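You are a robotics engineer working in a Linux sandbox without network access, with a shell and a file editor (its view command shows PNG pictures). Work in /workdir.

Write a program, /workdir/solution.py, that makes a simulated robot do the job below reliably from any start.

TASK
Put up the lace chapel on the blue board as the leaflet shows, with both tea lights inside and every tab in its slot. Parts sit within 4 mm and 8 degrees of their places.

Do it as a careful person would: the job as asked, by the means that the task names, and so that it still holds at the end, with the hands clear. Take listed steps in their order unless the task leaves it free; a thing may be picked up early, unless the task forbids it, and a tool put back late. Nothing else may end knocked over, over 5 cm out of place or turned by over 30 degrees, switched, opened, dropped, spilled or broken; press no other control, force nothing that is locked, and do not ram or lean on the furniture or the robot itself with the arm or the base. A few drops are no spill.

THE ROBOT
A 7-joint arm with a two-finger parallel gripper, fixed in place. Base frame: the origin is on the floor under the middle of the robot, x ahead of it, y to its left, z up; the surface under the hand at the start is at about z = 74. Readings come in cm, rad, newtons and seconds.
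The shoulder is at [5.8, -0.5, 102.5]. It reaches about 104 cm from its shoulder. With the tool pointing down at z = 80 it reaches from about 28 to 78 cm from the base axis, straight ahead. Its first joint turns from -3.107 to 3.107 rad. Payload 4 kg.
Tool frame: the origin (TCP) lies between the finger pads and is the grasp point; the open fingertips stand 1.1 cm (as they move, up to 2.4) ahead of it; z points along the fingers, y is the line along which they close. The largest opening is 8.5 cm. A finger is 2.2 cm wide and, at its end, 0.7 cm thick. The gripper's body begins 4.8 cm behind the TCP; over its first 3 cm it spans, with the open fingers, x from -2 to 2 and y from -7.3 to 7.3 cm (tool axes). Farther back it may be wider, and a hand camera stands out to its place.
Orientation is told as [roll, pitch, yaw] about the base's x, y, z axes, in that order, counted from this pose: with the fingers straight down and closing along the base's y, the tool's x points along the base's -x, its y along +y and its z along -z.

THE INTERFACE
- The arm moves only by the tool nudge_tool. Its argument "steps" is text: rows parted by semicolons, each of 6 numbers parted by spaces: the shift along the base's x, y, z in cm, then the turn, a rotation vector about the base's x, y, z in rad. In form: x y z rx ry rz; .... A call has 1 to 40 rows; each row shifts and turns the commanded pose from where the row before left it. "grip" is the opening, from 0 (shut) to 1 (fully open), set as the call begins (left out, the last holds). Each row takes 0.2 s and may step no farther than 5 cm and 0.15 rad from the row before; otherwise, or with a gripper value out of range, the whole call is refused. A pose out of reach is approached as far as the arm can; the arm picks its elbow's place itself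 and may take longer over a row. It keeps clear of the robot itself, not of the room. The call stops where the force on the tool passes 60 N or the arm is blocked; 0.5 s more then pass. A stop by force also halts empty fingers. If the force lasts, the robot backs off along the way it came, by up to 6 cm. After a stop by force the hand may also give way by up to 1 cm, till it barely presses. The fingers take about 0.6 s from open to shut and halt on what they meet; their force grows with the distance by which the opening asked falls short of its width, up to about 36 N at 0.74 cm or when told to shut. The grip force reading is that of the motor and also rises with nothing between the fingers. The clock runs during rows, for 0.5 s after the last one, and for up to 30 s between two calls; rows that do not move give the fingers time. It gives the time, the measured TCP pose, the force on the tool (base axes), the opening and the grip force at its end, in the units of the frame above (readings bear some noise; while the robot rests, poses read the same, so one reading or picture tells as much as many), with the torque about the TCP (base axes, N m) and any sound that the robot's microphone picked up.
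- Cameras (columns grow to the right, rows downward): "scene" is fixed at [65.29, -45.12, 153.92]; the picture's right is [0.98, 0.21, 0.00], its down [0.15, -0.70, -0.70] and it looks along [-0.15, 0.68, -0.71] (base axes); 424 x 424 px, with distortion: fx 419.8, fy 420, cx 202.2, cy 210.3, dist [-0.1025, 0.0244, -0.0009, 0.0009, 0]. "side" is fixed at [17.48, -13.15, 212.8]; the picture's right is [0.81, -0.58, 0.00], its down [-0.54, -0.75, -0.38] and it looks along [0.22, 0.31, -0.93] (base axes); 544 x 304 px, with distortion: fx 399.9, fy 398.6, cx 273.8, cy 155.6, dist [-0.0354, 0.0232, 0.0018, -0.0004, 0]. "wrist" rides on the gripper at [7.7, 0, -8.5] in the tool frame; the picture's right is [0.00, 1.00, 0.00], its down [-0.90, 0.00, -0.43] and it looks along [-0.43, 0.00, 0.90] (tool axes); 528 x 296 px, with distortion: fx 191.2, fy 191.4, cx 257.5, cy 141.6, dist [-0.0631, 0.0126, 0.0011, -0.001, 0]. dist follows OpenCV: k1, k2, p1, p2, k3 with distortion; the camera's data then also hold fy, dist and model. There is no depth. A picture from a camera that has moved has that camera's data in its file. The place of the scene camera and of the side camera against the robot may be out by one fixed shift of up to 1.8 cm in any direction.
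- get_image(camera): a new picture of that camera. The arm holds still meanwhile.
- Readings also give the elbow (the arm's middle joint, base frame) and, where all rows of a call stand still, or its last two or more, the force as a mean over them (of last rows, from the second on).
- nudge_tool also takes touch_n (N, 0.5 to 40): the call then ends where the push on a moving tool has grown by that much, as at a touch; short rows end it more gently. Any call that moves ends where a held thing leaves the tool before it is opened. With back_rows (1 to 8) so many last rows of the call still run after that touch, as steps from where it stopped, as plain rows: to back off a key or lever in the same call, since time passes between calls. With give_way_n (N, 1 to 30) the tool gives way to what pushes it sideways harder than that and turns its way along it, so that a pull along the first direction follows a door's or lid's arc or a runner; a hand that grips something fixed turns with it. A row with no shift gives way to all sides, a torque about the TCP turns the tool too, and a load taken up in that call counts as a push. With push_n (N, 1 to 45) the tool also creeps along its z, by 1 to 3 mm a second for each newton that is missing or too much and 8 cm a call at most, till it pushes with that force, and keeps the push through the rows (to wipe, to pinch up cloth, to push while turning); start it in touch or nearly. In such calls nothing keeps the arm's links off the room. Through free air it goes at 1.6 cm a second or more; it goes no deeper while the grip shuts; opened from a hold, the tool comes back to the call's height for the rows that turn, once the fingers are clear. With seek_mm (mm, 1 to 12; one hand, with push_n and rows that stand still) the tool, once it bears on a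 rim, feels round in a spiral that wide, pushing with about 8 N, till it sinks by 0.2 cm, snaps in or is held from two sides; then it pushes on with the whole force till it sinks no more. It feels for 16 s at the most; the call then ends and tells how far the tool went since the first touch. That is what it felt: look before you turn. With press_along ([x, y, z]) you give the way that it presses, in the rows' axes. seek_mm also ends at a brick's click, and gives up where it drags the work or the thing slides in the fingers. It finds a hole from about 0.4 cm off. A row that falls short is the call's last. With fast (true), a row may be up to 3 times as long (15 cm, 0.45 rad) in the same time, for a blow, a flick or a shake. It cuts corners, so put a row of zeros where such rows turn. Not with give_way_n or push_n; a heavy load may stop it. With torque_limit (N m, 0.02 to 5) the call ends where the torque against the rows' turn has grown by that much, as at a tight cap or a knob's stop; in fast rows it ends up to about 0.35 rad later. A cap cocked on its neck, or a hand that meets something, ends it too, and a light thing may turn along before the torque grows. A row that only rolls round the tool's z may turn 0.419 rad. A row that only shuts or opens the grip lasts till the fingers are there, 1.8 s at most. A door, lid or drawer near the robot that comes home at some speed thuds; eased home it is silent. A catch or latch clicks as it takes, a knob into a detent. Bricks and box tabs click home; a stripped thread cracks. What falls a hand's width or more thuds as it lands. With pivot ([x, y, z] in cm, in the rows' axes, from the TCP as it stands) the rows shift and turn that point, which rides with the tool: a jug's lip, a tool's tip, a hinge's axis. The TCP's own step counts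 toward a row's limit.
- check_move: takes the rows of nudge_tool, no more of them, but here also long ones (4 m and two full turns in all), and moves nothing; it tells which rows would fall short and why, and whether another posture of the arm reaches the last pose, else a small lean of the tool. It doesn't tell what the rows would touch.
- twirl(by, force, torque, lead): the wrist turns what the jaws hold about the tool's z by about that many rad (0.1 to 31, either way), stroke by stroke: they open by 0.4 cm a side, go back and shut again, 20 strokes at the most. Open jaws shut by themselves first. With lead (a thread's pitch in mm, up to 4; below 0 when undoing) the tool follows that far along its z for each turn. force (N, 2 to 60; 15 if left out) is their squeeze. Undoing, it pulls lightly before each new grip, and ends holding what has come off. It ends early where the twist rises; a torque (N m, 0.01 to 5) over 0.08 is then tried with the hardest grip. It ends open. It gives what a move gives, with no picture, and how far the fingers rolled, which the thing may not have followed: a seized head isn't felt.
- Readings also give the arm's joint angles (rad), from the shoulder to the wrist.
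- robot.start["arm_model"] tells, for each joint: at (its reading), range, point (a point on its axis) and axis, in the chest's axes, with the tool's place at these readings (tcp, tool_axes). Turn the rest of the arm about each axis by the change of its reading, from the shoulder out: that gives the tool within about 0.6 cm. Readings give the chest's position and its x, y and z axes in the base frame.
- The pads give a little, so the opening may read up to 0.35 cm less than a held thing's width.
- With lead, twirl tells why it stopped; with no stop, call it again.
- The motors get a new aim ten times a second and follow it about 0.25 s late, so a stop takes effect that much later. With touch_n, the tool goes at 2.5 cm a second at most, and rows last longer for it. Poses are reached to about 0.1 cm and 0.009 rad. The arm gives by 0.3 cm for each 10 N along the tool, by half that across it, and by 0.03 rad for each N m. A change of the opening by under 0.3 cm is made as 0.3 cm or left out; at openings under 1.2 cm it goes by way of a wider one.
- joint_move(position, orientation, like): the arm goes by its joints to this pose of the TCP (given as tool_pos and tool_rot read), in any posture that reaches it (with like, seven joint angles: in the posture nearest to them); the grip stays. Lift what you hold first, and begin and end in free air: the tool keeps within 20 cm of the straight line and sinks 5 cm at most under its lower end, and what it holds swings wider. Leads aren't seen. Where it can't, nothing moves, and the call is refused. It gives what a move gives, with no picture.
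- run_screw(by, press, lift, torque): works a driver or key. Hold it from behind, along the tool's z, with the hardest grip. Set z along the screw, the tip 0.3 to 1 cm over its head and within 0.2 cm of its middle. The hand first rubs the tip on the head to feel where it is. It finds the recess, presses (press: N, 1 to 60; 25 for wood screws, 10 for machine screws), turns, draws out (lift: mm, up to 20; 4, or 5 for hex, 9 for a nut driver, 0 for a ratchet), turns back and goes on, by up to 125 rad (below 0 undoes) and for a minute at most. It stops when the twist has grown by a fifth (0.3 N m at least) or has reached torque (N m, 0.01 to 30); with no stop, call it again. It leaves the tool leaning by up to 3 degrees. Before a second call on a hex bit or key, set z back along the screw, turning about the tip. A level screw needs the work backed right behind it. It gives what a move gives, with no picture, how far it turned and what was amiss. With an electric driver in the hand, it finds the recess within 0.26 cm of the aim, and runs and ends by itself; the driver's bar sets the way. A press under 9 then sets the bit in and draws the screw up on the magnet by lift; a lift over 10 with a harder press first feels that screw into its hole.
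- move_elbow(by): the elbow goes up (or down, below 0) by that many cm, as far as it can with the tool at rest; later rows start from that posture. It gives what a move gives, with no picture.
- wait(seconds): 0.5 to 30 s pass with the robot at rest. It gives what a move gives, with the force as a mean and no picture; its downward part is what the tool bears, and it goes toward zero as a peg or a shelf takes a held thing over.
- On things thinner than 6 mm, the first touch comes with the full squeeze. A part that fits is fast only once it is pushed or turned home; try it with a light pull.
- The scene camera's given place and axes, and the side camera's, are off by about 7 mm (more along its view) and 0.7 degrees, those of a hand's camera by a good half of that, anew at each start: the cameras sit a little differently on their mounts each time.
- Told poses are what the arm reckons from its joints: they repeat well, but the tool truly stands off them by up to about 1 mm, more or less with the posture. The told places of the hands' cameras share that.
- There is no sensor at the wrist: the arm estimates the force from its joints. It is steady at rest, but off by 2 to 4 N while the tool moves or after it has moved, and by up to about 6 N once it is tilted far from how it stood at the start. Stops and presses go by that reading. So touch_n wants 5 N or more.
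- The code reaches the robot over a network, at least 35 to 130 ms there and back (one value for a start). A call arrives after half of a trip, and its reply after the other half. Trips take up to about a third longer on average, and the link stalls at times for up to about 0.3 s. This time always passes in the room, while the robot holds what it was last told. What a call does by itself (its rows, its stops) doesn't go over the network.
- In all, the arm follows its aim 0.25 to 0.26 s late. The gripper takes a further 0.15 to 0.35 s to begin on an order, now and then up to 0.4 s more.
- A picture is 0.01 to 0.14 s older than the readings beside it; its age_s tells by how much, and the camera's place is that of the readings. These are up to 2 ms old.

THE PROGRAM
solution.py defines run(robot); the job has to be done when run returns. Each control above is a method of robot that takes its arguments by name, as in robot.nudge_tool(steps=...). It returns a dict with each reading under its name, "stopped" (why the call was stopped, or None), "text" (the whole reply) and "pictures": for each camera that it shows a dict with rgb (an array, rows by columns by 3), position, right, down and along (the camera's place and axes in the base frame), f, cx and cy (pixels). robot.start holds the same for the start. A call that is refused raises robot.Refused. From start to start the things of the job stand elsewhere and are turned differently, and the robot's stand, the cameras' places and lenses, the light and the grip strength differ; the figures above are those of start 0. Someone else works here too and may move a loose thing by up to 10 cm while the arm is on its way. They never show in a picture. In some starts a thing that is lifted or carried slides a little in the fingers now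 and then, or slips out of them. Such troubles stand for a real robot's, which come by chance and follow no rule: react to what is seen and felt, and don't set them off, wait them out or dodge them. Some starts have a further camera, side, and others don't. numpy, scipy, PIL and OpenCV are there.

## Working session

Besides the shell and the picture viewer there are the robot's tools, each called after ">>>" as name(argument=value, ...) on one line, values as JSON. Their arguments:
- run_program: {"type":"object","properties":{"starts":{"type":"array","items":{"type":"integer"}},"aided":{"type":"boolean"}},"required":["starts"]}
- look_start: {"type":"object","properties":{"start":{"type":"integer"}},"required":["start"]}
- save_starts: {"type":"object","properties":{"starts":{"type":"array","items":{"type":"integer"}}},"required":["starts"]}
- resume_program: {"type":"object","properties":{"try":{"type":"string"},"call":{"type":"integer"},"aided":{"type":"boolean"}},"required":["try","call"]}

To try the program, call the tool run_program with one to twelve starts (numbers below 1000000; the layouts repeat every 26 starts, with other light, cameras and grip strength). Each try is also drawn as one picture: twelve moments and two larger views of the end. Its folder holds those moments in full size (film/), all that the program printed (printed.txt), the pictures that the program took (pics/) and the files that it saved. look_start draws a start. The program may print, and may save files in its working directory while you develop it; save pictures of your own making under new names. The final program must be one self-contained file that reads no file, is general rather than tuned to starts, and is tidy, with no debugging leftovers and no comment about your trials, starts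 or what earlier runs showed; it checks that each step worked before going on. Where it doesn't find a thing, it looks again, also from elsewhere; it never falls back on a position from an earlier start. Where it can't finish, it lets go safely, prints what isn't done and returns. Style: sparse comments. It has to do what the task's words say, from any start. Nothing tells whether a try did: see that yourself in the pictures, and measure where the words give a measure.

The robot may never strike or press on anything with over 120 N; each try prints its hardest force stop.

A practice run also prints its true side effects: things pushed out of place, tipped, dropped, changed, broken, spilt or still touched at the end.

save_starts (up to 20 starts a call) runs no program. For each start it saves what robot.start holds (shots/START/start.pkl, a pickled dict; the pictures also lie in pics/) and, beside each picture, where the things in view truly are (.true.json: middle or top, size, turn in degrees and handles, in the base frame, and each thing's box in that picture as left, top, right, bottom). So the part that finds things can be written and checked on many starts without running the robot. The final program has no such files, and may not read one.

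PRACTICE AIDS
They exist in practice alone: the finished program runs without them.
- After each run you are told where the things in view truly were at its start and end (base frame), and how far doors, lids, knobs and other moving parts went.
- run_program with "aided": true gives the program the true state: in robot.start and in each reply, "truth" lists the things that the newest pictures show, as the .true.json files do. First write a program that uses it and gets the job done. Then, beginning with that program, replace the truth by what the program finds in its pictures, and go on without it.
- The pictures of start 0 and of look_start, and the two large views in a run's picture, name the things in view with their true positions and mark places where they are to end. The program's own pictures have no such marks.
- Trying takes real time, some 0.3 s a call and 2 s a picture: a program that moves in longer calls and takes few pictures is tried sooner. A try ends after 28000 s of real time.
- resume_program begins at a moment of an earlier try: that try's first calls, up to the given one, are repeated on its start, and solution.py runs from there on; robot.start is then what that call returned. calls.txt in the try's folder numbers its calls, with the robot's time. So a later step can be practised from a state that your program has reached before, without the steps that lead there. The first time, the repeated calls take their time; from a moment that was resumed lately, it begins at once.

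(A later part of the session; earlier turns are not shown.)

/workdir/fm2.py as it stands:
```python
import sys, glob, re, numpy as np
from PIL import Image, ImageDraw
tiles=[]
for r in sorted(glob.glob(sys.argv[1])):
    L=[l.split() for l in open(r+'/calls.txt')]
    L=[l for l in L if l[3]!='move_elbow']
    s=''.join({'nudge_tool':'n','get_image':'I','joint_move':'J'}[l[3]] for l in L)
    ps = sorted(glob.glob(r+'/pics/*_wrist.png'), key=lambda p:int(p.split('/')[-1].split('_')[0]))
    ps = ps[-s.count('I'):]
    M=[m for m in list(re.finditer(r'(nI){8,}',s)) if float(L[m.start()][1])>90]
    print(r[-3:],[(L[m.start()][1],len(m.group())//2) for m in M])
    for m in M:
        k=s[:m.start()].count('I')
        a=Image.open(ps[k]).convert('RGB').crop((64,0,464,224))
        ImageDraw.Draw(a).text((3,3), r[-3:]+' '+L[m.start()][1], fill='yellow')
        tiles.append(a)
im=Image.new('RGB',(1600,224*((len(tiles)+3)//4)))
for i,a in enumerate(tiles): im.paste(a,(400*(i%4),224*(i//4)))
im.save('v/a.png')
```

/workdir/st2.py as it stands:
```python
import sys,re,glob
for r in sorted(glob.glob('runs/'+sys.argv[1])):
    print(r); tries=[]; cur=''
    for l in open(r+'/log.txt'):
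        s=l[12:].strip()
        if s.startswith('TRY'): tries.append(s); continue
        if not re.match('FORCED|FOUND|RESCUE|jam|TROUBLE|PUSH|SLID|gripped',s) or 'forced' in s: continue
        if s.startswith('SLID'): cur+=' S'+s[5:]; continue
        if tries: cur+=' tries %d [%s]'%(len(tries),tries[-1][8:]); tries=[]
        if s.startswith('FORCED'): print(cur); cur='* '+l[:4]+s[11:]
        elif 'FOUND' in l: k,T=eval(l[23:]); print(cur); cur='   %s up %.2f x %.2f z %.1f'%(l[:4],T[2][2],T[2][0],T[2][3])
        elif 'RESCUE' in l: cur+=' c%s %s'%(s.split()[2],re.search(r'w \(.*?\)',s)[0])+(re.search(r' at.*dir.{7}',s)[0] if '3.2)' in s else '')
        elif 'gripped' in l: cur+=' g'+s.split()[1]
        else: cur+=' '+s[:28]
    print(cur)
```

>>> run_program(starts=[632,630,599])

```text
start 632: the program ran to its end; ended at 1107 s after 590 calls; force stops 0; side effects: none; picture: runs/069_start632/film.png
truly, at the start (base frame, cm): blue slotted board middle [39.2, -24.0, 75.1], turned -105.0 degrees; lace fence middle [31.0, 0.3, 76.8], turned -87.0 degrees; lace fence middle [34.8, 0.5, 76.8], turned -87.0 degrees; lace fence middle [38.6, 0.7, 76.8], turned -87.0 degrees; lace fence middle [42.4, 0.9, 76.8], turned -87.0 degrees; tall lace wall middle [46.3, 1.1, 81.1], turned -87.0 degrees; tall lace wall middle [50.1, 1.3, 81.1], turned -87.0 degrees; tall lace wall middle [53.9, 1.5, 81.1], turned -87.0 degrees; tall lace wall middle [57.7, 1.7, 81.1], turned -87.0 degrees; lace fir middle [34.4, -50.4, 79.2], turned -87.0 degrees; lace fir middle [38.2, -50.2, 79.2], turned -87.0 degrees; lace fir middle [42.0, -50.0, 79.2], turned -87.0 degrees; long lace wall middle [45.8, -49.9, 77.9], turned -87.0 degrees; long lace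 wall middle [49.6, -49.7, 77.9], turned -87.0 degrees; lace gable middle [53.4, -49.5, 79.9], turned -87.0 degrees; lace gable middle [57.2, -49.3, 79.9], turned -87.0 degrees
truly, at the end (base frame, cm): blue slotted board middle [37.8, -23.7, 75.1], turned -111.0 degrees; lace fence middle [31.0, 0.3, 76.8], turned -87.0 degrees; lace fence middle [34.8, 0.5, 76.8], turned -87.0 degrees; lace fence middle [38.6, 0.7, 76.8], turned -87.0 degrees; lace fence middle [42.4, 0.9, 76.8], turned -87.0 degrees; tall lace wall middle [46.3, 1.1, 81.1], turned -87.0 degrees; tall lace wall middle [50.1, 1.3, 81.1], turned -87.0 degrees; tall lace wall middle [53.9, 1.5, 81.1], turned -87.0 degrees; tall lace wall middle [57.7, 1.7, 81.1], turned -87.0 degrees; lace fir middle [32.6, -36.0, 79.2], turned -111.0 degrees; lace fir middle [46.8, -12.7, 79.2], turned -111.0 degrees; lace fir middle [38.2, -38.2, 79.2], turned 69.0 degrees; long lace wall middle [45.8, -49.8, 77.9], turned -87.0 degrees; long lace wall middle [49.6, -49.6, 77.9], turned -87.0 degrees; lace gable middle [53.4, -49.5, 79.9], turned -87.0 degrees; lace gable middle [57.2, -49.3, 79.9], turned -87.0 degrees
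Not in place: 2 x tea light, 2 x long wall, 2 x gable, 4 x tall wall, 1 x spire, 1 x roof, 4 x fence

start 630: the program ran to its end; ended at 1245 s after 600 calls; force stops 0; side effects: none; picture: runs/069_start630/film.png
truly, at the start (base frame, cm): blue slotted board middle [45.5, 25.8, 75.1], turned 134.0 degrees; lace fence middle [22.3, 36.8, 76.8], turned -45.0 degrees; lace fence middle [25.0, 39.5, 76.8], turned -45.0 degrees; lace fence middle [27.7, 42.2, 76.8], turned -45.0 degrees; lace fence middle [30.4, 44.9, 76.8], turned -45.0 degrees; tall lace wall middle [33.1, 47.7, 81.1], turned -45.0 degrees; tall lace wall middle [35.8, 50.3, 81.1], turned -45.0 degrees; tall lace wall middle [38.5, 53.0, 81.1], turned -45.0 degrees; tall lace wall middle [41.2, 55.7, 81.1], turned -45.0 degrees; lace fir middle [61.7, 4.4, 79.2], turned -38.0 degrees; lace fir middle [64.0, 7.4, 79.2], turned -38.0 degrees; lace fir middle [66.4, 10.4, 79.2], turned -38.0 degrees; long lace wall middle [68.7, 13.4, 77.9], turned -38.0 degrees; long lace wall middle [71.0, 16.4, 77.9], turned -38.0 degrees; lace gable middle [73.4, 19.4, 79.9], turned -38.0 degrees; lace gable middle [75.7, 22.4, 79.9], turned -38.0 degrees
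truly, at the end (base frame, cm): blue slotted board middle [45.4, 25.8, 75.1], turned 134.0 degrees; lace fence middle [22.3, 36.8, 76.8], turned -45.0 degrees; lace fence middle [25.0, 39.5, 76.8], turned -45.0 degrees; lace fence middle [27.7, 42.2, 76.8], turned -45.0 degrees; lace fence middle [30.4, 44.9, 76.8], turned -45.0 degrees; tall lace wall middle [33.1, 47.7, 81.1], turned -45.0 degrees; tall lace wall middle [35.8, 50.3, 81.1], turned -45.0 degrees; tall lace wall middle [38.5, 53.0, 81.1], turned -45.0 degrees; tall lace wall middle [41.2, 55.7, 81.1], turned -45.0 degrees; lace fir middle [51.5, 13.0, 79.2], turned -46.0 degrees; lace fir middle [32.1, 31.6, 79.2], turned -46.0 degrees; lace fir middle [36.5, 35.8, 79.2], turned 134.0 degrees; long lace wall middle [68.7, 13.4, 77.9], turned -38.0 degrees; long lace wall middle [71.0, 16.4, 77.9], turned -38.0 degrees; lace gable middle [73.3, 19.4, 79.9], turned -38.0 degrees; lace gable middle [75.7, 22.4, 79.9], turned -38.0 degrees
Not in place: 2 x tea light, 2 x long wall, 2 x gable, 4 x tall wall, 1 x spire, 1 x roof, 4 x fence

start 599: the program ran to its end; ended at 802 s after 467 calls; force stops 0; side effects: none; picture: runs/069_start599/film.png
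truly, at the start (base frame, cm): blue slotted board middle [48.0, -20.2, 75.1], turned -105.0 degrees; lace fence middle [35.5, 3.4, 76.8], turned -90.0 degrees; lace fence middle [39.3, 3.4, 76.8], turned -90.0 degrees; lace fence middle [43.1, 3.4, 76.8], turned -90.0 degrees; lace fence middle [46.9, 3.4, 76.8], turned -90.0 degrees; tall lace wall middle [50.8, 3.4, 81.1], turned -90.0 degrees; tall lace wall middle [54.6, 3.5, 81.1], turned -90.0 degrees; tall lace wall middle [58.4, 3.5, 81.1], turned -90.0 degrees; tall lace wall middle [62.2, 3.5, 81.1], turned -90.0 degrees; lace fir middle [28.3, -48.5, 79.2], turned -87.0 degrees; lace fir middle [32.1, -48.2, 79.2], turned -87.0 degrees; lace fir middle [35.8, -48.0, 79.2], turned -87.0 degrees; long lace wall middle [39.6, -47.8, 77.9], turned -87.0 degrees; long lace wall middle [43.4, -47.6, 77.9], turned -87.0 degrees; lace gable middle [47.2, -47.4, 79.9], turned -87.0 degrees; lace gable middle [51.0, -47.2, 79.9], turned -87.0 degrees
truly, at the end (base frame, cm): blue slotted board middle [47.9, -20.3, 75.1], turned -105.0 degrees; lace fence middle [35.5, 3.4, 76.8], turned -90.0 degrees; lace fence middle [39.3, 3.4, 76.8], turned -90.0 degrees; lace fence middle [43.1, 3.4, 76.8], turned -90.0 degrees; lace fence middle [46.9, 3.4, 76.8], turned -90.0 degrees; tall lace wall middle [50.8, 3.4, 81.1], turned -90.0 degrees; tall lace wall middle [54.6, 3.5, 81.1], turned -90.0 degrees; tall lace wall middle [58.4, 3.5, 81.1], turned -90.0 degrees; tall lace wall middle [62.2, 3.5, 81.1], turned -90.0 degrees; lace fir middle [55.7, -8.5, 79.2], turned 75.0 degrees; lace fir middle [44.0, -33.1, 79.2], turned 75.0 degrees; lace fir middle [49.8, -34.6, 79.2], turned -105.0 degrees; long lace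 wall middle [39.5, -47.8, 77.9], turned -87.0 degrees; long lace wall middle [43.3, -47.6, 77.9], turned -87.0 degrees; lace gable middle [47.1, -47.4, 79.9], turned -87.0 degrees; lace gable middle [50.9, -47.2, 79.9], turned -87.0 degrees
Not in place: 2 x tea light, 2 x long wall, 2 x gable, 4 x tall wall, 1 x spire, 1 x roof, 4 x fence
```

```bash
cd /workdir && python3 st2.py '069_*' | cut -c1-170 | grep -v "up 1.00"; grep -h spare runs/069_*/log.txt
```

```text
runs/069_start599
 g0.23 S1.09 tries 2 [0 0 left 0.07] g0.23 S2.32 tries 2 [0 0 left 0.03] g0.23 TROUBLE the part left the to
    176 up 0.95 x 0.14 z 75.5 c0.4 w (0.25, 1.3) g0.23 tries 1 [0 0 left -0.10]
*  230 0.3 0.3
    250 up 0.80 x 0.01 z 75.8 c36.1 w (0.25, 3.2) at [-3.4  0.   5.2] dir [ 0.75 jam 0.23 [ 2.  -1.3  6.3] g0.23 tries 1 [0 0 left 0.66]
    290 up -0.18 x -0.98 z 78.3 c7.7 w (0.25, 1.3) g0.23 tries 1 [0 0 left -0.03]
*  344 0.6 0.3
    365 up 0.84 x -0.00 z 75.8 c41.6 w (0.25, 3.2) at [-3.4  0.   5.2] dir [ 0.75 jam 0.23 [0.8 0.3 3.3] g0.23 S-0.46 tries 3 [-0.23 0.0 left 0.06]
runs/069_start630
 g0.24 tries 1 [0 0 left -0.02] g0.24 tries 1 [0 0 left -0.02] g0.24
*  123 0.45 0.3
    143 up 0.82 x 0.00 z 75.8 c40.3 w (0.25, 3.2) at [-3.   0.   5.2] dir [ 0.75 jam 0.0 [-2.9  2.3 -1.2] g0.0 TROUBLE the fingers did not 
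    170 up 0.00 x -0.02 z 75.9 c30.7 w (2, 3.4) g1.99
    214 up -0.00 x -0.01 z 75.9 c12.6 w (0.25, 2.5) jam 0.77 [-3.6  0.8  4.9] g0.24 tries 1 [0 0 left 0.06]
*  269 0.3 0.3
    290 up 0.82 x -0.00 z 75.7 c40.3 w (0.25, 3.2) at [-3.   0.   5.2] dir [ 0.75 jam 0.0 [-4.3  0.6 -1.5] g0.0 TROUBLE the fingers did not 
    316 up 0.00 x -0.01 z 75.9 c32.6 w (2, 3.4) g1.97
    362 up -0.00 x 0.01 z 75.9 c12.4 w (0.25, 2.5) jam 0.72 [-3.   1.4  2.3] g0.24 tries 1 [0 0 left 0.19]
*  418 0.6 0.3
    438 up 0.84 x -0.00 z 75.8 c41.5 w (0.25, 3.2) at [-3.4  0.   5.2] dir [ 0.75 jam 0.0 [-1.   2.1  0.5] g0.0 TROUBLE the fingers did not 
    463 up 0.00 x 0.00 z 75.9 c57.0 w (4.6, 6.0) PUSH 14.34425631333077 True 
    491 up 0.01 x 0.00 z 75.9 c31.5 w (2, 3.4) g1.99
    536 up 0.00 x 0.01 z 75.9 c12.6 w (0.25, 2.5) jam 0.77 [-4.1 -0.7  4.4] g0.24 tries 1 [0 0 left 0.07]
runs/069_start632
 g0.24 tries 1 [0 0 left -0.01] g0.24 tries 1 [0 0 left 0.01] g0.24
*  124 0.45 0.3
    145 up 0.82 x -0.00 z 75.8 c32.3 w (0.25, 3.2) at [3.4 0.  5.2] dir [-0.75 jam 0.4 [4.7 3.9 2.3] g0.28 S0.04 tries 4 [0.23 0.0 left -0.06]
*  234 0.3 0.3
    256 up 0.80 x -0.01 z 75.8 c36.2 w (0.25, 3.2) at [-3.4  0.   5.2] dir [ 0.75 jam 0.0 [0.6 2.1 2.1] g0.0 TROUBLE the fingers did not 
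    282 up -0.00 x -0.01 z 75.9
    300 up 0.00 x 0.01 z 75.9 c30.3 w (2, 3.4) g2.0
    343 up -0.01 x 0.01 z 75.9 c12.3 w (0.25, 2.5) jam 0.84 [1.8 3.2 4. ] g0.24 S-0.05 tries 2 [0 0 left 0.03]
*  418 0.6 0.3
    438 up 0.86 x -0.00 z 75.8 c41.5 w (0.25, 3.2) at [-3.4  0.   5.2] dir [ 0.75 jam 0.24 [-0.2  4.2  3.4] g0.24 tries 1 [0 0 left 0.53]
    480 up 0.01 x 0.01 z 75.9 c30.5 w (2, 3.4) g2.0
    525 up 0.00 x 0.00 z 75.9 c12.3 w (0.25, 2.5) jam 0.76 [2.2 3.  3.5] g0.24 tries 1 [0 0 left 0.13]
 464  783.0 spare fence 0.00
 464  783.0 spare fir 0.00
 596 1225.3 spare fence 0.00
 596 1225.3 spare fir 0.00
 587 1088.7 spare fence 0.00
 587 1088.7 spare fir 0.00
```

```bash
cd /workdir && cp -r src src_bak12 && python3 fin.py && cp solution.py keep/final_070.py && grep -n "trace\|snap(\|hook(\|save(\|keep(\|pickle\|open(" solution.py; awk 'length>120' solution.py | wc -l; python3 -m pyflakes solution.py 2>/dev/null; grep -n -A16 "def review" solution.py; grep -n -A12 "^def nips" solution.py
```

```text
unused score in search
unused score in search
1972 lines
0
1930:    def review(self):
1931-        """Looks whether the parts that a knock could shift are still in their places; tells whether all are."""
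1932-        views = self.look_at(carry(self.board.pose, 7 * Z), 7, 30)
1933-        self.sight(self.board, views)
1934-        for kind in ('fence', 'fir'):
1935-            odd = find_fallen(views, self.first_views, kind, self.things, self.board.pose[:3, 3])[1]
1936-            spare = overlap(views, kind, odd) > 0.3
1937-            mark_evidence(views, kind, [thing for thing in self.things if thing.kind != kind])
1938-            for part in [thing for thing in self.things if thing.kind == kind]:
1939-                part.astray = absent(views, part) or spare and away(*[odd, part.pose] @ shift(middle(kind))) < 8
1940-        for part in [thing for thing in self.things if thing.kind in ('roof', 'spire')]:
1941-            part.astray = not (self.gauge(part, views) and self.settle(part))
1942-        return not any(thing.astray for thing in self.things)
1943-
1944-    def build(self):
1945-        for kinds in STEPS:
1946-            self.complete(kinds)
1168:def nips(kind):
1169-    """Grips in which one finger reaches in behind a leaning panel from the side."""
1170-    heights = middle(kind)[2] + [-0.45, 0.55, 2.3][:int(HEIGHT[kind] / 3)]
1171-    slants, depths = (-0.7, -0.45, 0.45, 0.7), (0.25, 0.65)
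1172-    for side, lean, z, slant, depth in product((1, -1), (0.5, 0.65, 0.85), heights, slants, depths):
1173-        G, contact = sideways(kind, side, lean, z, depth), shift((z + 0.5) * Z)
1174-        onset = inv(G) @ contact @ turn(slant * X) @ inv(contact) @ G
1175-        if clearance([G @ onset @ shift(-d * Z) for d in range(5)], 3.2, cloud(kind)).min() > 0.1:
1176-            yield Grip(G, THICK, 3.2, 5, 38 - 3 * depth - 15 * lean, onset, True)
1177-
1178-
1179-def leans(T):
1180-    return 0.55 < T[2, 2] < 0.94 and abs(T[2, 0]) < 0.2
```

>>> run_program(starts=[640,641,642,643,644,645,646,647,648,649,650,651])

```text
start 640: the program ran to its end; ended at 918 s after 633 calls; force stops 0; side effects: none; picture: runs/070_start640/film.png
truly, at the start (base frame, cm): blue slotted board middle [46.3, -14.9, 75.1], turned 161.0 degrees; lace fence middle [31.9, 4.0, 76.8], turned -90.0 degrees; lace fence middle [35.7, 4.0, 76.8], turned -90.0 degrees; lace fence middle [39.5, 4.0, 76.8], turned -90.0 degrees; lace fence middle [43.3, 4.0, 76.8], turned -90.0 degrees; tall lace wall middle [47.2, 4.0, 81.1], turned -90.0 degrees; tall lace wall middle [51.0, 4.0, 81.1], turned -90.0 degrees; tall lace wall middle [54.8, 4.0, 81.1], turned -90.0 degrees; tall lace wall middle [58.6, 4.0, 81.1], turned -90.0 degrees; lace fir middle [40.4, -45.1, 79.2], turned -110.0 degrees; lace fir middle [43.9, -46.4, 79.2], turned -110.0 degrees; lace fir middle [47.5, -47.7, 79.2], turned -110.0 degrees; long lace wall middle [51.0, -49.0, 77.9], turned -110.0 degrees; long lace wall middle [54.6, -50.3, 77.9], turned -110.0 degrees; lace gable middle [58.2, -51.7, 79.9], turned -110.0 degrees; lace gable middle [61.7, -53.0, 79.9], turned -110.0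 degrees
truly, at the end (base frame, cm): blue slotted board middle [46.3, -14.9, 75.1], turned 161.0 degrees; lace fence middle [53.6, -10.8, 76.8], turned 162.0 degrees; lace fence middle [59.6, -12.9, 76.8], turned 162.0 degrees; lace fence middle [43.0, -7.3, 76.8], turned 162.0 degrees; lace fence middle [36.9, -5.3, 76.8], turned 162.0 degrees; tall lace wall middle [49.4, -18.9, 81.1], turned 71.0 degrees; tall lace wall middle [52.7, -17.2, 81.1], turned 161.0 degrees; tall lace wall middle [54.3, -20.6, 81.1], turned 71.0 degrees; tall lace wall middle [51.0, -22.3, 81.1], turned 161.0 degrees; lace fir middle [57.6, -23.5, 79.2], turned -18.0 degrees; lace fir middle [33.8, -10.2, 79.2], turned -18.0 degrees; lace fir middle [31.8, -15.9, 79.2], turned -18.0 degrees; long lace wall middle [40.6, -19.8, 77.9], turned -18.0 degrees; long lace wall middle [42.9, -12.9, 77.9], turned -18.0 degrees; lace gable middle [36.5, -14.6, 79.9], turned 72.0 degrees; lace gable middle [46.9, -18.1, 79.9], turned 72.0 degrees
The chapel is up.

start 641: the program ran to its end; ended at 953 s after 681 calls; force stops 0; side effects: none; picture: runs/070_start641/film.png
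truly, at the start (base frame, cm): blue slotted board middle [52.6, 32.6, 75.1], turned -45.0 degrees; lace fence middle [25.2, 36.6, 76.8], turned -42.0 degrees; lace fence middle [27.7, 39.4, 76.8], turned -42.0 degrees; lace fence middle [30.3, 42.3, 76.8], turned -42.0 degrees; lace fence middle [32.8, 45.1, 76.8], turned -42.0 degrees; tall lace wall middle [35.4, 48.0, 81.1], turned -42.0 degrees; tall lace wall middle [37.9, 50.9, 81.1], turned -42.0 degrees; tall lace wall middle [40.4, 53.7, 81.1], turned -42.0 degrees; tall lace wall middle [43.0, 56.6, 81.1], turned -42.0 degrees; lace fir middle [65.9, 1.7, 79.2], turned -37.0 degrees; lace fir middle [68.2, 4.7, 79.2], turned -37.0 degrees; lace fir middle [70.5, 7.8, 79.2], turned -37.0 degrees; long lace wall middle [72.8, 10.8, 77.9], turned -37.0 degrees; long lace wall middle [75.1, 13.8, 77.9], turned -37.0 degrees; lace gable middle [77.3, 16.9, 79.9], turned -37.0 degrees; lace gable middle [79.6, 19.9, 79.9], turned -37.0 degrees
truly, at the end (base frame, cm): blue slotted board middle [52.6, 32.6, 75.1], turned -45.0 degrees; lace fence middle [44.2, 32.2, 76.8], turned 135.0 degrees; lace fence middle [39.7, 36.8, 76.8], turned -45.0 degrees; lace fence middle [52.1, 24.3, 76.8], turned 135.0 degrees; lace fence middle [56.6, 19.7, 76.8], turned 135.0 degrees; tall lace wall middle [51.6, 37.4, 81.1], turned -135.0 degrees; tall lace wall middle [47.8, 37.5, 81.1], turned 135.0 degrees; tall lace wall middle [47.8, 41.3, 81.1], turned -135.0 degrees; tall lace wall middle [51.6, 41.3, 81.1], turned 135.0 degrees; lace fir middle [46.3, 45.2, 79.2], turned 135.0 degrees; lace fir middle [61.7, 22.7, 79.2], turned -45.0 degrees; lace fir middle [65.9, 26.9, 79.2], turned -45.0 degrees; long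 lace wall middle [54.7, 29.3, 77.9], turned -45.0 degrees; long lace wall middle [59.8, 34.4, 77.9], turned -45.0 degrees; lace gable middle [61.2, 27.9, 79.9], turned 45.0 degrees; lace gable middle [53.4, 35.7, 79.9], turned 45.0 degrees
The chapel is up.

start 642: the program ran to its end; ended at 1125 s after 764 calls; force stops 0; side effects: none; picture: runs/070_start642/film.png
truly, at the start (base frame, cm): blue slotted board middle [52.7, 30.1, 75.1], turned -40.0 degrees; lace fence middle [28.8, 39.0, 76.8], turned -44.0 degrees; lace fence middle [31.4, 41.7, 76.8], turned -44.0 degrees; lace fence middle [34.1, 44.4, 76.8], turned -44.0 degrees; lace fence middle [36.7, 47.1, 76.8], turned -44.0 degrees; tall lace wall middle [39.5, 49.9, 81.1], turned -44.0 degrees; tall lace wall middle [42.1, 52.7, 81.1], turned -44.0 degrees; tall lace wall middle [44.8, 55.4, 81.1], turned -44.0 degrees; tall lace wall middle [47.4, 58.1, 81.1], turned -44.0 degrees; lace fir middle [70.1, 3.8, 79.2], turned -37.0 degrees; lace fir middle [72.4, 6.8, 79.2], turned -37.0 degrees; lace fir middle [74.6, 9.9, 79.2], turned -37.0 degrees; long lace wall middle [76.9, 12.9, 77.9], turned -37.0 degrees; long lace wall middle [79.2, 16.0, 77.9], turned -37.0 degrees; lace gable middle [81.5, 19.0, 79.9], turned -37.0 degrees; lace gable middle [83.8, 22.1, 79.9], turned -37.0 degrees
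truly, at the end (base frame, cm): blue slotted board middle [52.6, 30.1, 75.1], turned -40.0 degrees; lace fence middle [44.4, 28.9, 76.8], turned 140.0 degrees; lace fence middle [39.5, 33.0, 76.8], turned -40.0 degrees; lace fence middle [57.9, 17.6, 76.8], turned 140.0 degrees; lace fence middle [53.0, 21.7, 76.8], turned 140.0 degrees; tall lace wall middle [51.3, 34.8, 81.1], turned -130.0 degrees; tall lace wall middle [47.1, 38.3, 81.1], turned -130.0 degrees; tall lace wall middle [51.0, 38.6, 81.1], turned 140.0 degrees; tall lace wall middle [47.4, 34.5, 81.1], turned -40.0 degrees; lace fir middle [45.3, 42.1, 79.2], turned 140.0 degrees; lace fir middle [66.4, 25.7, 79.2], turned -40.0 degrees; lace fir middle [62.6, 21.1, 79.2], turned -40.0 degrees; long lace wall middle [55.1, 27.0, 77.9], turned -40.0 degrees; long lace wall middle [59.7, 32.5, 77.9], turned -40.0 degrees; lace gable middle [53.2, 33.3, 79.9], turned 50.0 degrees; lace gable middle [61.6, 26.2, 79.9], turned 50.0 degrees
The chapel is up.

start 643: the program ran to its end; ended at 947 s after 655 calls; force stops 0; side effects: none; picture: runs/070_start643/film.png
truly, at the start (base frame, cm): blue slotted board middle [59.0, 30.8, 75.1], turned -23.0 degrees; lace fence middle [27.3, 32.5, 76.8], turned -44.0 degrees; lace fence middle [29.9, 35.2, 76.8], turned -44.0 degrees; lace fence middle [32.5, 38.0, 76.8], turned -44.0 degrees; lace fence middle [35.2, 40.7, 76.8], turned -44.0 degrees; tall lace wall middle [37.9, 43.6, 81.1], turned -44.0 degrees; tall lace wall middle [40.5, 46.3, 81.1], turned -44.0 degrees; tall lace wall middle [43.2, 49.0, 81.1], turned -44.0 degrees; tall lace wall middle [45.8, 51.8, 81.1], turned -44.0 degrees; lace fir middle [64.7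, -1.0, 79.2], turned -49.0 degrees; lace fir middle [67.6, 1.5, 79.2], turned -49.0 degrees; lace fir middle [70.5, 4.0, 79.2], turned -49.0 degrees; long lace wall middle [73.4, 6.5, 77.9], turned -49.0 degrees; long lace wall middle [76.3, 9.0, 77.9], turned -49.0 degrees; lace gable middle [79.1, 11.4, 79.9], turned -49.0 degrees; lace gable middle [82.0, 13.9, 79.9], turned -49.0 degrees
truly, at the end (base frame, cm): blue slotted board middle [58.8, 30.7, 75.1], turned -23.0 degrees; lace fence middle [51.1, 27.3, 76.8], turned 156.0 degrees; lace fence middle [61.4, 22.8, 76.8], turned 157.0 degrees; lace fence middle [67.3, 20.3, 76.8], turned 157.0 degrees; lace fence middle [45.2, 29.8, 76.8], turned 156.0 degrees; tall lace wall middle [56.1, 34.9, 81.1], turned -114.0 degrees; tall lace wall middle [52.5, 33.5, 81.1], turned 157.0 degrees; tall lace wall middle [51.1, 37.0, 81.1], turned -113.0 degrees; tall lace wall middle [54.7, 38.4, 81.1], turned 157.0 degrees; lace fir middle [48.2, 40.2, 79.2], turned 156.0 degrees; lace fir middle [70.8, 24.9, 79.2], turned -23.0 degrees; lace fir middle [73.2, 30.4, 79.2], turned -23.0 degrees; long lace wall middle [62.0, 28.4, 77.9], turned -23.0 degrees; long lace wall middle [64.8, 35.0, 77.9], turned -23.0 degrees; lace gable middle [68.5, 29.5, 79.9], turned 67.0 degrees; lace gable middle [58.4, 33.9, 79.9], turned 67.0 degrees
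The chapel is up.

start 644: the program ran to its end; ended at 931 s after 630 calls; force stops 0; side effects: none; picture: runs/070_start644/film.png
truly, at the start (base frame, cm): blue slotted board middle [50.1, 25.9, 75.1], turned 43.0 degrees; lace fence middle [27.7, 27.3, 76.8], turned -40.0 degrees; lace fence middle [30.1, 30.2, 76.8], turned -40.0 degrees; lace fence middle [32.6, 33.1, 76.8], turned -40.0 degrees; lace fence middle [35.0, 36.0, 76.8], turned -40.0 degrees; tall lace wall middle [37.6, 39.0, 81.1], turned -40.0 degrees; tall lace wall middle [40.0, 41.9, 81.1], turned -40.0 degrees; tall lace wall middle [42.5, 44.8, 81.1], turned -40.0 degrees; tall lace wall middle [44.9, 47.7, 81.1], turned -40.0 degrees; lace fir middle [56.1, -5.2, 79.2], turned -52.0 degrees; lace fir middle [59.0, -2.9, 79.2], turned -52.0 degrees; lace fir middle [62.0, -0.5, 79.2], turned -52.0 degrees; long lace wall middle [65.0, 1.8, 77.9], turned -52.0 degrees; long lace wall middle [68.0, 4.2, 77.9], turned -52.0 degrees; lace gable middle [71.0, 6.5, 79.9], turned -52.0 degrees; lace gable middle [74.0, 8.9, 79.9], turned -52.0 degrees
truly, at the end (base frame, cm): blue slotted board middle [50.1, 25.9, 75.1], turned 44.0 degrees; lace fence middle [50.3, 17.5, 76.8], turned -136.0 degrees; lace fence middle [58.4, 25.2, 76.8], turned -136.0 degrees; lace fence middle [63.0, 29.6, 76.8], turned -136.0 degrees; lace fence middle [45.6, 13.1, 76.8], turned -136.0 degrees; tall lace wall middle [45.1, 25.1, 81.1], turned 134.0 degrees; tall lace wall middle [45.0, 21.2, 81.1], turned -137.0 degrees; tall lace wall middle [41.3, 25.1, 81.1], turned -136.0 degrees; tall lace wall middle [41.2, 21.3, 81.1], turned 133.0 degrees; lace fir middle [55.9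, 39.0, 79.2], turned 44.0 degrees; lace fir middle [60.1, 34.7, 79.2], turned 44.0 degrees; lace fir middle [37.2, 19.9, 79.2], turned -136.0 degrees; long lace wall middle [53.4, 27.9, 77.9], turned 44.0 degrees; long lace wall middle [48.4, 33.1, 77.9], turned 44.0 degrees; lace gable middle [47.0, 26.8, 79.9], turned -46.0 degrees; lace gable middle [54.9, 34.4, 79.9], turned -46.0 degrees
The chapel is up.

start 645: the program ran to its end; ended at 909 s after 619 calls; force stops 0; side effects: none; picture: runs/070_start645/film.png
truly, at the start (base frame, cm): blue slotted board middle [55.2, 20.6, 75.1], turned -120.0 degrees; lace fence middle [27.0, 32.7, 76.8], turned -53.0 degrees; lace fence middle [30.1, 35.0, 76.8], turned -53.0 degrees; lace fence middle [33.1, 37.3, 76.8], turned -53.0 degrees; lace fence middle [36.1, 39.6, 76.8], turned -53.0 degrees; tall lace wall middle [39.3, 42.0, 81.1], turned -53.0 degrees; tall lace wall middle [42.3, 44.3, 81.1], turned -53.0 degrees; tall lace wall middle [45.3, 46.6, 81.1], turned -53.0 degrees; tall lace wall middle [48.3, 48.9, 81.1], turned -53.0 degrees; lace fir middle [61.0, -10.0, 79.2], turned -35.0 degrees; lace fir middle [63.2, -6.9, 79.2], turned -35.0 degrees; lace fir middle [65.3, -3.7, 79.2], turned -35.0 degrees; long lace wall middle [67.5, -0.6, 77.9], turned -35.0 degrees; long lace wall middle [69.7, 2.5, 77.9], turned -35.0 degrees; lace gable middle [71.8, 5.6, 79.9], turned -35.0 degrees; lace gable middle [74.0, 8.8, 79.9], turned -35.0 degrees
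truly, at the end (base frame, cm): blue slotted board middle [55.0, 20.8, 75.1], turned -121.0 degrees; lace fence middle [55.7, 34.2, 76.8], turned -121.0 degrees; lace fence middle [52.5, 28.7, 76.8], turned 59.0 degrees; lace fence middle [46.8, 19.1, 76.8], turned -121.0 degrees; lace fence middle [43.5, 13.5, 76.8], turned -121.0 degrees; tall lace wall middle [59.4, 22.9, 81.1], turned 149.0 degrees; tall lace wall middle [58.5, 26.5, 81.1], turned -121.0 degrees; tall lace wall middle [62.2, 27.5, 81.1], turned 150.0 degrees; tall lace wall middle [63.1, 23.8, 81.1], turned -121.0 degrees; lace fir middle [52.9, 6.4, 79.2], turned 59.0 degrees; lace fir middle [47.7, 9.5, 79.2], turned 59.0 degrees; lace fir middle [65.7, 30.0, 79.2], turned 59.0 degrees; long lace wall middle [52.3, 17.8, 77.9], turned 59.0 degrees; long lace wall middle [58.5, 14.2, 77.9], turned 59.0 degrees; lace gable middle [52.6, 11.3, 79.9], turned -31.0 degrees; lace gable middle [58.2, 20.7, 79.9], turned -31.0 degrees
The chapel is up.

start 646: the program ran to its end; ended at 968 s after 721 calls; force stops 0; side effects: none; picture: runs/070_start646/film.png
truly, at the start (base frame, cm): blue slotted board middle [47.7, -15.0, 75.1], turned -80.0 degrees; lace fence middle [31.9, 9.0, 76.8], turned -90.0 degrees; lace fence middle [35.7, 9.0, 76.8], turned -90.0 degrees; lace fence middle [39.5, 9.0, 76.8], turned -90.0 degrees; lace fence middle [43.3, 9.0, 76.8], turned -90.0 degrees; tall lace wall middle [47.2, 9.0, 81.1], turned -90.0 degrees; tall lace wall middle [51.0, 9.0, 81.1], turned -90.0 degrees; tall lace wall middle [54.8, 9.0, 81.1], turned -90.0 degrees; tall lace wall middle [58.6, 9.0, 81.1], turned -90.0 degrees; lace fir middle [35.9, -42.9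, 79.2], turned -92.0 degrees; lace fir middle [39.7, -43.0, 79.2], turned -92.0 degrees; lace fir middle [43.5, -43.1, 79.2], turned -92.0 degrees; long lace wall middle [47.3, -43.3, 77.9], turned -92.0 degrees; long lace wall middle [51.1, -43.4, 77.9], turned -92.0 degrees; lace gable middle [54.9, -43.5, 79.9], turned -92.0 degrees; lace gable middle [58.7, -43.7, 79.9], turned -92.0 degrees
truly, at the end (base frame, cm): blue slotted board middle [47.7, -15.1, 75.1], turned -80.0 degrees; lace fence middle [39.4, -4.3, 76.8], turned -80.0 degrees; lace fence middle [40.6, -10.7, 76.8], turned 100.0 degrees; lace fence middle [42.6, -21.8, 76.8], turned 100.0 degrees; lace fence middle [43.7, -28.0, 76.8], turned 100.0 degrees; tall lace wall middle [46.5, -8.4, 81.1], turned 100.0 degrees; tall lace wall middle [51.9, -7.5, 81.1], turned 100.0 degrees; tall lace wall middle [49.6, -10.5, 81.1], turned -170.0 degrees; tall lace wall middle [48.7, -5.3, 81.1], turned -170.0 degrees; lace fir middle [55.5, -27.3, 79.2], turned -80.0 degrees; lace fir middle [49.6, -28.3, 79.2], turned -80.0 degrees; lace fir middle [49.7, -1.1, 79.2], turned 100.0 degrees; long lace wall middle [47.6, -19.1, 77.9], turned -80.0 degrees; long lace wall middle [54.7, -17.8, 77.9], turned -80.0 degrees; lace gable middle [52.1, -23.8, 79.9], turned 10.0 degrees; lace gable middle [50.2, -13.0, 79.9], turned 10.0 degrees
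The chapel is up.

start 647: the program ran to its end; ended at 867 s after 611 calls; force stops 0; side effects: none; picture: runs/070_start647/film.png
truly, at the start (base frame, cm): blue slotted board middle [45.0, 36.4, 75.1], turned -154.0 degrees; lace fence middle [19.7, 39.5, 76.8], turned -45.0 degrees; lace fence middle [22.4, 42.2, 76.8], turned -45.0 degrees; lace fence middle [25.1, 44.9, 76.8], turned -45.0 degrees; lace fence middle [27.8, 47.6, 76.8], turned -45.0 degrees; tall lace wall middle [30.6, 50.4, 81.1], turned -45.0 degrees; tall lace wall middle [33.3, 53.1, 81.1], turned -45.0 degrees; tall lace wall middle [35.9, 55.7, 81.1], turned -45.0 degrees; tall lace wall middle [38.6, 58.4, 81.1], turned -45.0 degrees; lace fir middle [56.4, 7.2, 79.2], turned -44.0 degrees; lace fir middle [59.1, 9.9, 79.2], turned -44.0 degrees; lace fir middle [61.8, 12.6, 79.2], turned -44.0 degrees; long lace wall middle [64.4, 15.3, 77.9], turned -44.0 degrees; long lace wall middle [67.1, 18.0, 77.9], turned -44.0 degrees; lace gable middle [69.7, 20.7, 79.9], turned -44.0 degrees; lace gable middle [72.4, 23.4, 79.9], turned -44.0 degrees
truly, at the end (base frame, cm): blue slotted board middle [45.0, 36.4, 75.1], turned -154.0 degrees; lace fence middle [53.2, 47.2, 76.8], turned -154.0 degrees; lace fence middle [47.4, 44.4, 76.8], turned 25.0 degrees; lace fence middle [37.3, 39.6, 76.8], turned -154.0 degrees; lace fence middle [31.5, 36.8, 76.8], turned -155.0 degrees; tall lace wall middle [50.0, 35.7, 81.1], turned -64.0 degrees; tall lace wall middle [51.1, 39.2, 81.1], turned -155.0 degrees; tall lace wall middle [54.8, 37.9, 81.1], turned -64.0 degrees; tall lace wall middle [53.5, 34.3, 81.1], turned -154.0 degrees; lace fir middle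 [59.0, 38.1, 79.2], turned 25.0 degrees; lace fir middle [35.3, 25.7, 79.2], turned 26.0 degrees; lace fir middle [32.7, 31.1, 79.2], turned 26.0 degrees; long lace wall middle [41.1, 35.4, 77.9], turned 25.0 degrees; long lace wall middle [44.2, 28.9, 77.9], turned 26.0 degrees; lace gable middle [47.6, 34.6, 79.9], turned 116.0 degrees; lace gable middle [37.7, 29.8, 79.9], turned -64.0 degrees
The chapel is up.

start 648: the program ran to its end; ended at 911 s after 639 calls; force stops 0; side effects: none; picture: runs/070_start648/film.png
truly, at the start (base frame, cm): blue slotted board middle [46.0, -10.3, 75.1], turned -6.0 degrees; lace fence middle [28.1, 10.5, 76.8], turned -95.0 degrees; lace fence middle [31.9, 10.2, 76.8], turned -95.0 degrees; lace fence middle [35.7, 9.9, 76.8], turned -95.0 degrees; lace fence middle [39.5, 9.6, 76.8], turned -95.0 degrees; tall lace wall middle [43.4, 9.3, 81.1], turned -95.0 degrees; tall lace wall middle [47.2, 9.0, 81.1], turned -95.0 degrees; tall lace wall middle [51.0, 8.7, 81.1], turned -95.0 degrees; tall lace wall middle [54.8, 8.4, 81.1], turned -95.0 degrees; lace fir middle [42.2, -36.1, 79.2], turned -98.0 degrees; lace fir middle [46.0, -36.6, 79.2], turned -98.0 degrees; lace fir middle [49.8, -37.2, 79.2], turned -98.0 degrees; long lace wall middle [53.5, -37.7, 77.9], turned -98.0 degrees; long lace wall middle [57.3, -38.2, 77.9], turned -98.0 degrees; lace gable middle [61.0, -38.8, 79.9], turned -98.0 degrees; lace gable middle [64.8, -39.3, 79.9], turned -98.0 degrees
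truly, at the end (base frame, cm): blue slotted board middle [46.0, -10.3, 75.1], turned -6.0 degrees; lace fence middle [39.9, -15.9, 76.8], turned 174.0 degrees; lace fence middle [51.0, -17.0, 76.8], turned 174.0 degrees; lace fence middle [57.3, -17.6, 76.8], turned 174.0 degrees; lace fence middle [33.5, -15.2, 76.8], turned 174.0 degrees; tall lace wall middle [42.3, -7.0, 81.1], turned 84.0 degrees; tall lace wall middle [39.2, -9.5, 81.1], turned 174.0 degrees; tall lace wall middle [36.9, -6.5, 81.1], turned 84.0 degrees; tall lace wall middle [39.8, -4.2, 81.1], turned 174.0 degrees; lace fir middle [33.2, -4.4, 79.2], turned 174.0 degrees; lace fir middle [60.0, -6.2, 79.2], turned -6.0 degrees; lace fir middle [59.3, -12.1, 79.2], turned -6.0 degrees; long lace wall middle [49.8, -11.5, 77.9], turned -6.0 degrees; long lace wall middle [50.5, -4.3, 77.9], turned -6.0 degrees; lace gable middle [55.7, -8.5, 79.9], turned -96.0 degrees; lace gable middle [44.7, -7.4, 79.9], turned 84.0 degrees
The chapel is up.

start 649: the program ran to its end; ended at 852 s after 614 calls; force stops 0; side effects: none; picture: runs/070_start649/film.png
truly, at the start (base frame, cm): blue slotted board middle [60.0, 23.2, 75.1], turned -125.0 degrees; lace fence middle [35.1, 29.7, 76.8], turned -45.0 degrees; lace fence middle [37.8, 32.4, 76.8], turned -45.0 degrees; lace fence middle [40.5, 35.0, 76.8], turned -45.0 degrees; lace fence middle [43.2, 37.7, 76.8], turned -45.0 degrees; tall lace wall middle [46.0, 40.5, 81.1], turned -45.0 degrees; tall lace wall middle [48.7, 43.2, 81.1], turned -45.0 degrees; tall lace wall middle [51.4, 45.8, 81.1], turned -45.0 degrees; tall lace wall middle [54.1, 48.5, 81.1], turned -45.0 degrees; lace fir middle [67.2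, -6.2, 79.2], turned -44.0 degrees; lace fir middle [69.8, -3.4, 79.2], turned -44.0 degrees; lace fir middle [72.5, -0.7, 79.2], turned -44.0 degrees; long lace wall middle [75.1, 2.0, 77.9], turned -44.0 degrees; long lace wall middle [77.7, 4.8, 77.9], turned -44.0 degrees; lace gable middle [80.4, 7.5, 79.9], turned -44.0 degrees; lace gable middle [83.0, 10.3, 79.9], turned -44.0 degrees
truly, at the end (base frame, cm): blue slotted board middle [59.7, 23.2, 75.1], turned -125.0 degrees; lace fence middle [57.8, 31.4, 76.8], turned 55.0 degrees; lace fence middle [61.4, 36.6, 76.8], turned -125.0 degrees; lace fence middle [51.4, 22.1, 76.8], turned -125.0 degrees; lace fence middle [47.7, 16.9, 76.8], turned -125.0 degrees; tall lace wall middle [68.0, 25.6, 81.1], turned -125.0 degrees; tall lace wall middle [64.3, 25.1, 81.1], turned 145.0 degrees; tall lace wall middle [63.6, 28.7, 81.1], turned -125.0 degrees; tall lace wall middle [67.4, 29.4, 81.1], turned 145.0 degrees; lace fir middle [71.0, 31.6, 79.2], turned -125.0 degrees; lace fir middle [56.5, 9.1, 79.2], turned 55.0 degrees; lace fir middle [51.6, 12.5, 79.2], turned 55.0 degrees; long lace wall middle [62.7, 16.4, 77.9], turned 55.0 degrees; long lace wall middle [56.8, 20.5, 77.9], turned 55.0 degrees; lace gable middle [62.8, 23.0, 79.9], turned -35.0 degrees; lace gable middle [56.6, 13.9, 79.9], turned 145.0 degrees
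The chapel is up.

start 650: the program ran to its end; ended at 828 s after 613 calls; force stops 0; side effects: none; picture: runs/070_start650/film.png
truly, at the start (base frame, cm): blue slotted board middle [55.3, 22.1, 75.1], turned -136.0 degrees; lace fence middle [28.5, 31.1, 76.8], turned -41.0 degrees; lace fence middle [31.0, 34.0, 76.8], turned -41.0 degrees; lace fence middle [33.4, 36.9, 76.8], turned -41.0 degrees; lace fence middle [35.9, 39.7, 76.8], turned -41.0 degrees; tall lace wall middle [38.5, 42.7, 81.1], turned -41.0 degrees; tall lace wall middle [41.0, 45.5, 81.1], turned -41.0 degrees; tall lace wall middle [43.5, 48.4, 81.1], turned -41.0 degrees; tall lace wall middle [46.0, 51.3, 81.1], turned -41.0 degrees; lace fir middle [69.6, -2.6, 79.2], turned -20.0 degrees; lace fir middle [70.9, 1.0, 79.2], turned -20.0 degrees; lace fir middle [72.2, 4.5, 79.2], turned -20.0 degrees; long lace wall middle [73.5, 8.1, 77.9], turned -20.0 degrees; long lace wall middle [74.7, 11.7, 77.9], turned -20.0 degrees; lace gable middle [76.0, 15.3, 79.9], turned -20.0 degrees; lace gable middle [77.3, 18.9, 79.9], turned -20.0 degrees
truly, at the end (base frame, cm): blue slotted board middle [55.3, 22.2, 75.1], turned -136.0 degrees; lace fence middle [59.7, 35.0, 76.8], turned -136.0 degrees; lace fence middle [46.9, 22.7, 76.8], turned -136.0 degrees; lace fence middle [42.4, 18.3, 76.8], turned -136.0 degrees; lace fence middle [55.0, 30.5, 76.8], turned -136.0 degrees; tall lace wall middle [60.2, 23.0, 81.1], turned 134.0 degrees; tall lace wall middle [60.2, 26.8, 81.1], turned -136.0 degrees; tall lace wall middle [64.0, 22.9, 81.1], turned -136.0 degrees; tall lace wall middle [64.1, 26.8, 81.1], turned 134.0 degrees; lace fir middle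 [68.1, 28.2, 79.2], turned 44.0 degrees; lace fir middle [49.5, 8.9, 79.2], turned 44.0 degrees; lace fir middle [45.3, 13.2, 79.2], turned 44.0 degrees; long lace wall middle [57.0, 14.9, 77.9], turned 44.0 degrees; long lace wall middle [51.9, 20.0, 77.9], turned 44.0 degrees; lace gable middle [50.5, 13.6, 79.9], turned -46.0 degrees; lace gable middle [58.4, 21.3, 79.9], turned -46.0 degrees
The chapel is up.

start 651: the program ran to its end; ended at 970 s after 637 calls; force stops 0; side effects: none; picture: runs/070_start651/film.png
truly, at the start (base frame, cm): blue slotted board middle [48.0, -20.2, 75.1], turned -105.0 degrees; lace fence middle [35.5, 3.4, 76.8], turned -90.0 degrees; lace fence middle [39.3, 3.4, 76.8], turned -90.0 degrees; lace fence middle [43.1, 3.4, 76.8], turned -90.0 degrees; lace fence middle [46.9, 3.4, 76.8], turned -90.0 degrees; tall lace wall middle [50.8, 3.4, 81.1], turned -90.0 degrees; tall lace wall middle [54.6, 3.5, 81.1], turned -90.0 degrees; tall lace wall middle [58.4, 3.5, 81.1], turned -90.0 degrees; tall lace wall middle [62.2, 3.5, 81.1], turned -90.0 degrees; lace fir middle [28.3, -48.5, 79.2], turned -87.0 degrees; lace fir middle [32.1, -48.2, 79.2], turned -87.0 degrees; lace fir middle [35.8, -48.0, 79.2], turned -87.0 degrees; long lace wall middle [39.6, -47.8, 77.9], turned -87.0 degrees; long lace wall middle [43.4, -47.6, 77.9], turned -87.0 degrees; lace gable middle [47.2, -47.4, 79.9], turned -87.0 degrees; lace gable middle [51.0, -47.2, 79.9], turned -87.0 degrees
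truly, at the end (base frame, cm): blue slotted board middle [48.0, -20.1, 75.1], turned -105.0 degrees; lace fence middle [45.0, -6.9, 76.8], turned -105.0 degrees; lace fence middle [43.4, -13.0, 76.8], turned 75.0 degrees; lace fence middle [40.6, -23.9, 76.8], turned 75.0 degrees; lace fence middle [38.9, -30.1, 76.8], turned 76.0 degrees; tall lace wall middle [51.7, -16.8, 81.1], turned 165.0 degrees; tall lace wall middle [53.1, -11.6, 81.1], turned 166.0 degrees; tall lace wall middle [54.9, -14.9, 81.1], turned 75.0 degrees; tall lace wall middle [49.7, -13.5, 81.1], turned 75.0 degrees; lace fir middle [49.9, -34.4, 79.2], turned -105.0 degrees; lace fir middle [44.1, -32.9, 79.2], turned -105.0 degrees; lace fir middle [55.7, -8.3, 79.2], turned 75.0 degrees; long lace wall middle [46.2, -23.6, 77.9], turned -105.0 degrees; long lace wall middle [53.2, -25.5, 77.9], turned -105.0 degrees; lace gable middle [48.3, -29.9, 79.9], turned -15.0 degrees; lace gable middle [51.0, -19.2, 79.9], turned -15.0 degrees
The chapel is up.
```

```bash
cd /workdir && rm -f v/a.png; python3 endq2.py '070_*' | cut -c1-200
```

```text
640 board moved 0.1 | spire 1.6mm (z 0.0) 2.1deg (0.90) | roof 0.8mm (z 0.2) 0.7deg (0.89) | light 1.7mm | light 0.2mm
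641 board moved 0.1 | spire 1.7mm (z 0.1) 1.8deg (0.90) | roof 0.6mm (z 0.1) 0.1deg (0.97) | light 0.4mm | light 0.2mm
642 board moved 0.1 | spire 1.5mm (z -0.9) 2.6deg (0.86) | roof 1.8mm (z -1.0) 0.8deg (0.89) | light 0.5mm | light 0.2mm
643 board moved 0.2 | spire 1.6mm (z -0.5) 2.2deg (0.90) | roof 0.9mm (z 0.1) 0.6deg (0.88) | light 1.4mm | light 1.5mm
644 board moved 0.1 | spire 1.2mm (z 0.3) 1.1deg (0.87) | roof 1.2mm (z 0.9) 0.8deg (0.95) | light 1.1mm | light 0.3mm
645 board moved 0.2 | spire 1.2mm (z 0.6) 1.5deg (0.90) | roof 1.1mm (z 1.0) 0.3deg (0.88) | light 1.6mm | light 1.1mm
646 board moved 0.1 | spire 0.4mm (z -0.1) 0.9deg (0.85) | roof 0.9mm (z 0.5) 0.1deg (0.90) | light 0.2mm | light 0.7mm
647 board moved 0.0 | spire 0.9mm (z 0.2) 0.6deg (0.94) | roof 0.8mm (z 0.4) 0.5deg (0.91) | light 1.1mm | light 0.4mm
648 board moved 0.1 | spire 2.1mm (z 0.9) 2.8deg (0.73) | roof 0.7mm (z 0.4) 0.9deg (0.86) | light 0.5mm | light 0.6mm
649 board moved 0.3 | spire 1.6mm (z -0.1) 2.5deg (0.94) | roof 0.2mm (z 0.0) 0.2deg (0.96) | light 1.8mm | light 1.9mm
650 board moved 0.1 | spire 1.9mm (z 0.3) 1.9deg (0.89) | roof 1.0mm (z 0.6) 0.3deg (0.92) | light 0.9mm | light 0.5mm
651 board moved 0.1 | spire 1.4mm (z -1.0) 1.0deg (0.87) | roof 0.5mm (z -0.0) 1.1deg (0.90) | light 1.0mm | light 0.9mm
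```

View /workdir/v/a.png

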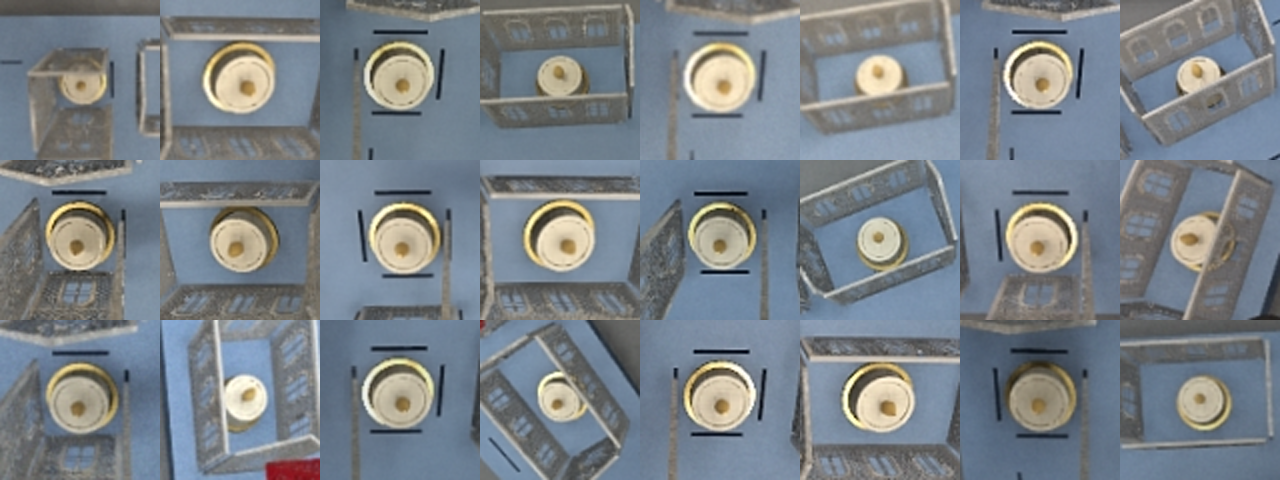

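```bash
cd /workdir && rm -f v/a.png; python3 fm2.py 'runs/070_*' | cut -c1-200; cp v/a.png v/b.png
```

```text
640 []
641 [('146.1', 11), ('611.7', 8)]
642 [('296.0', 10), ('683.0', 8), ('802.4', 8), ('891.9', 10)]
643 [('171.1', 9), ('589.2', 8)]
644 [('582.3', 8)]
645 []
646 [('600.8', 8)]
647 [('547.0', 8)]
648 [('557.0', 8)]
649 [('535.0', 8)]
650 []
651 [('601.8', 8)]
```

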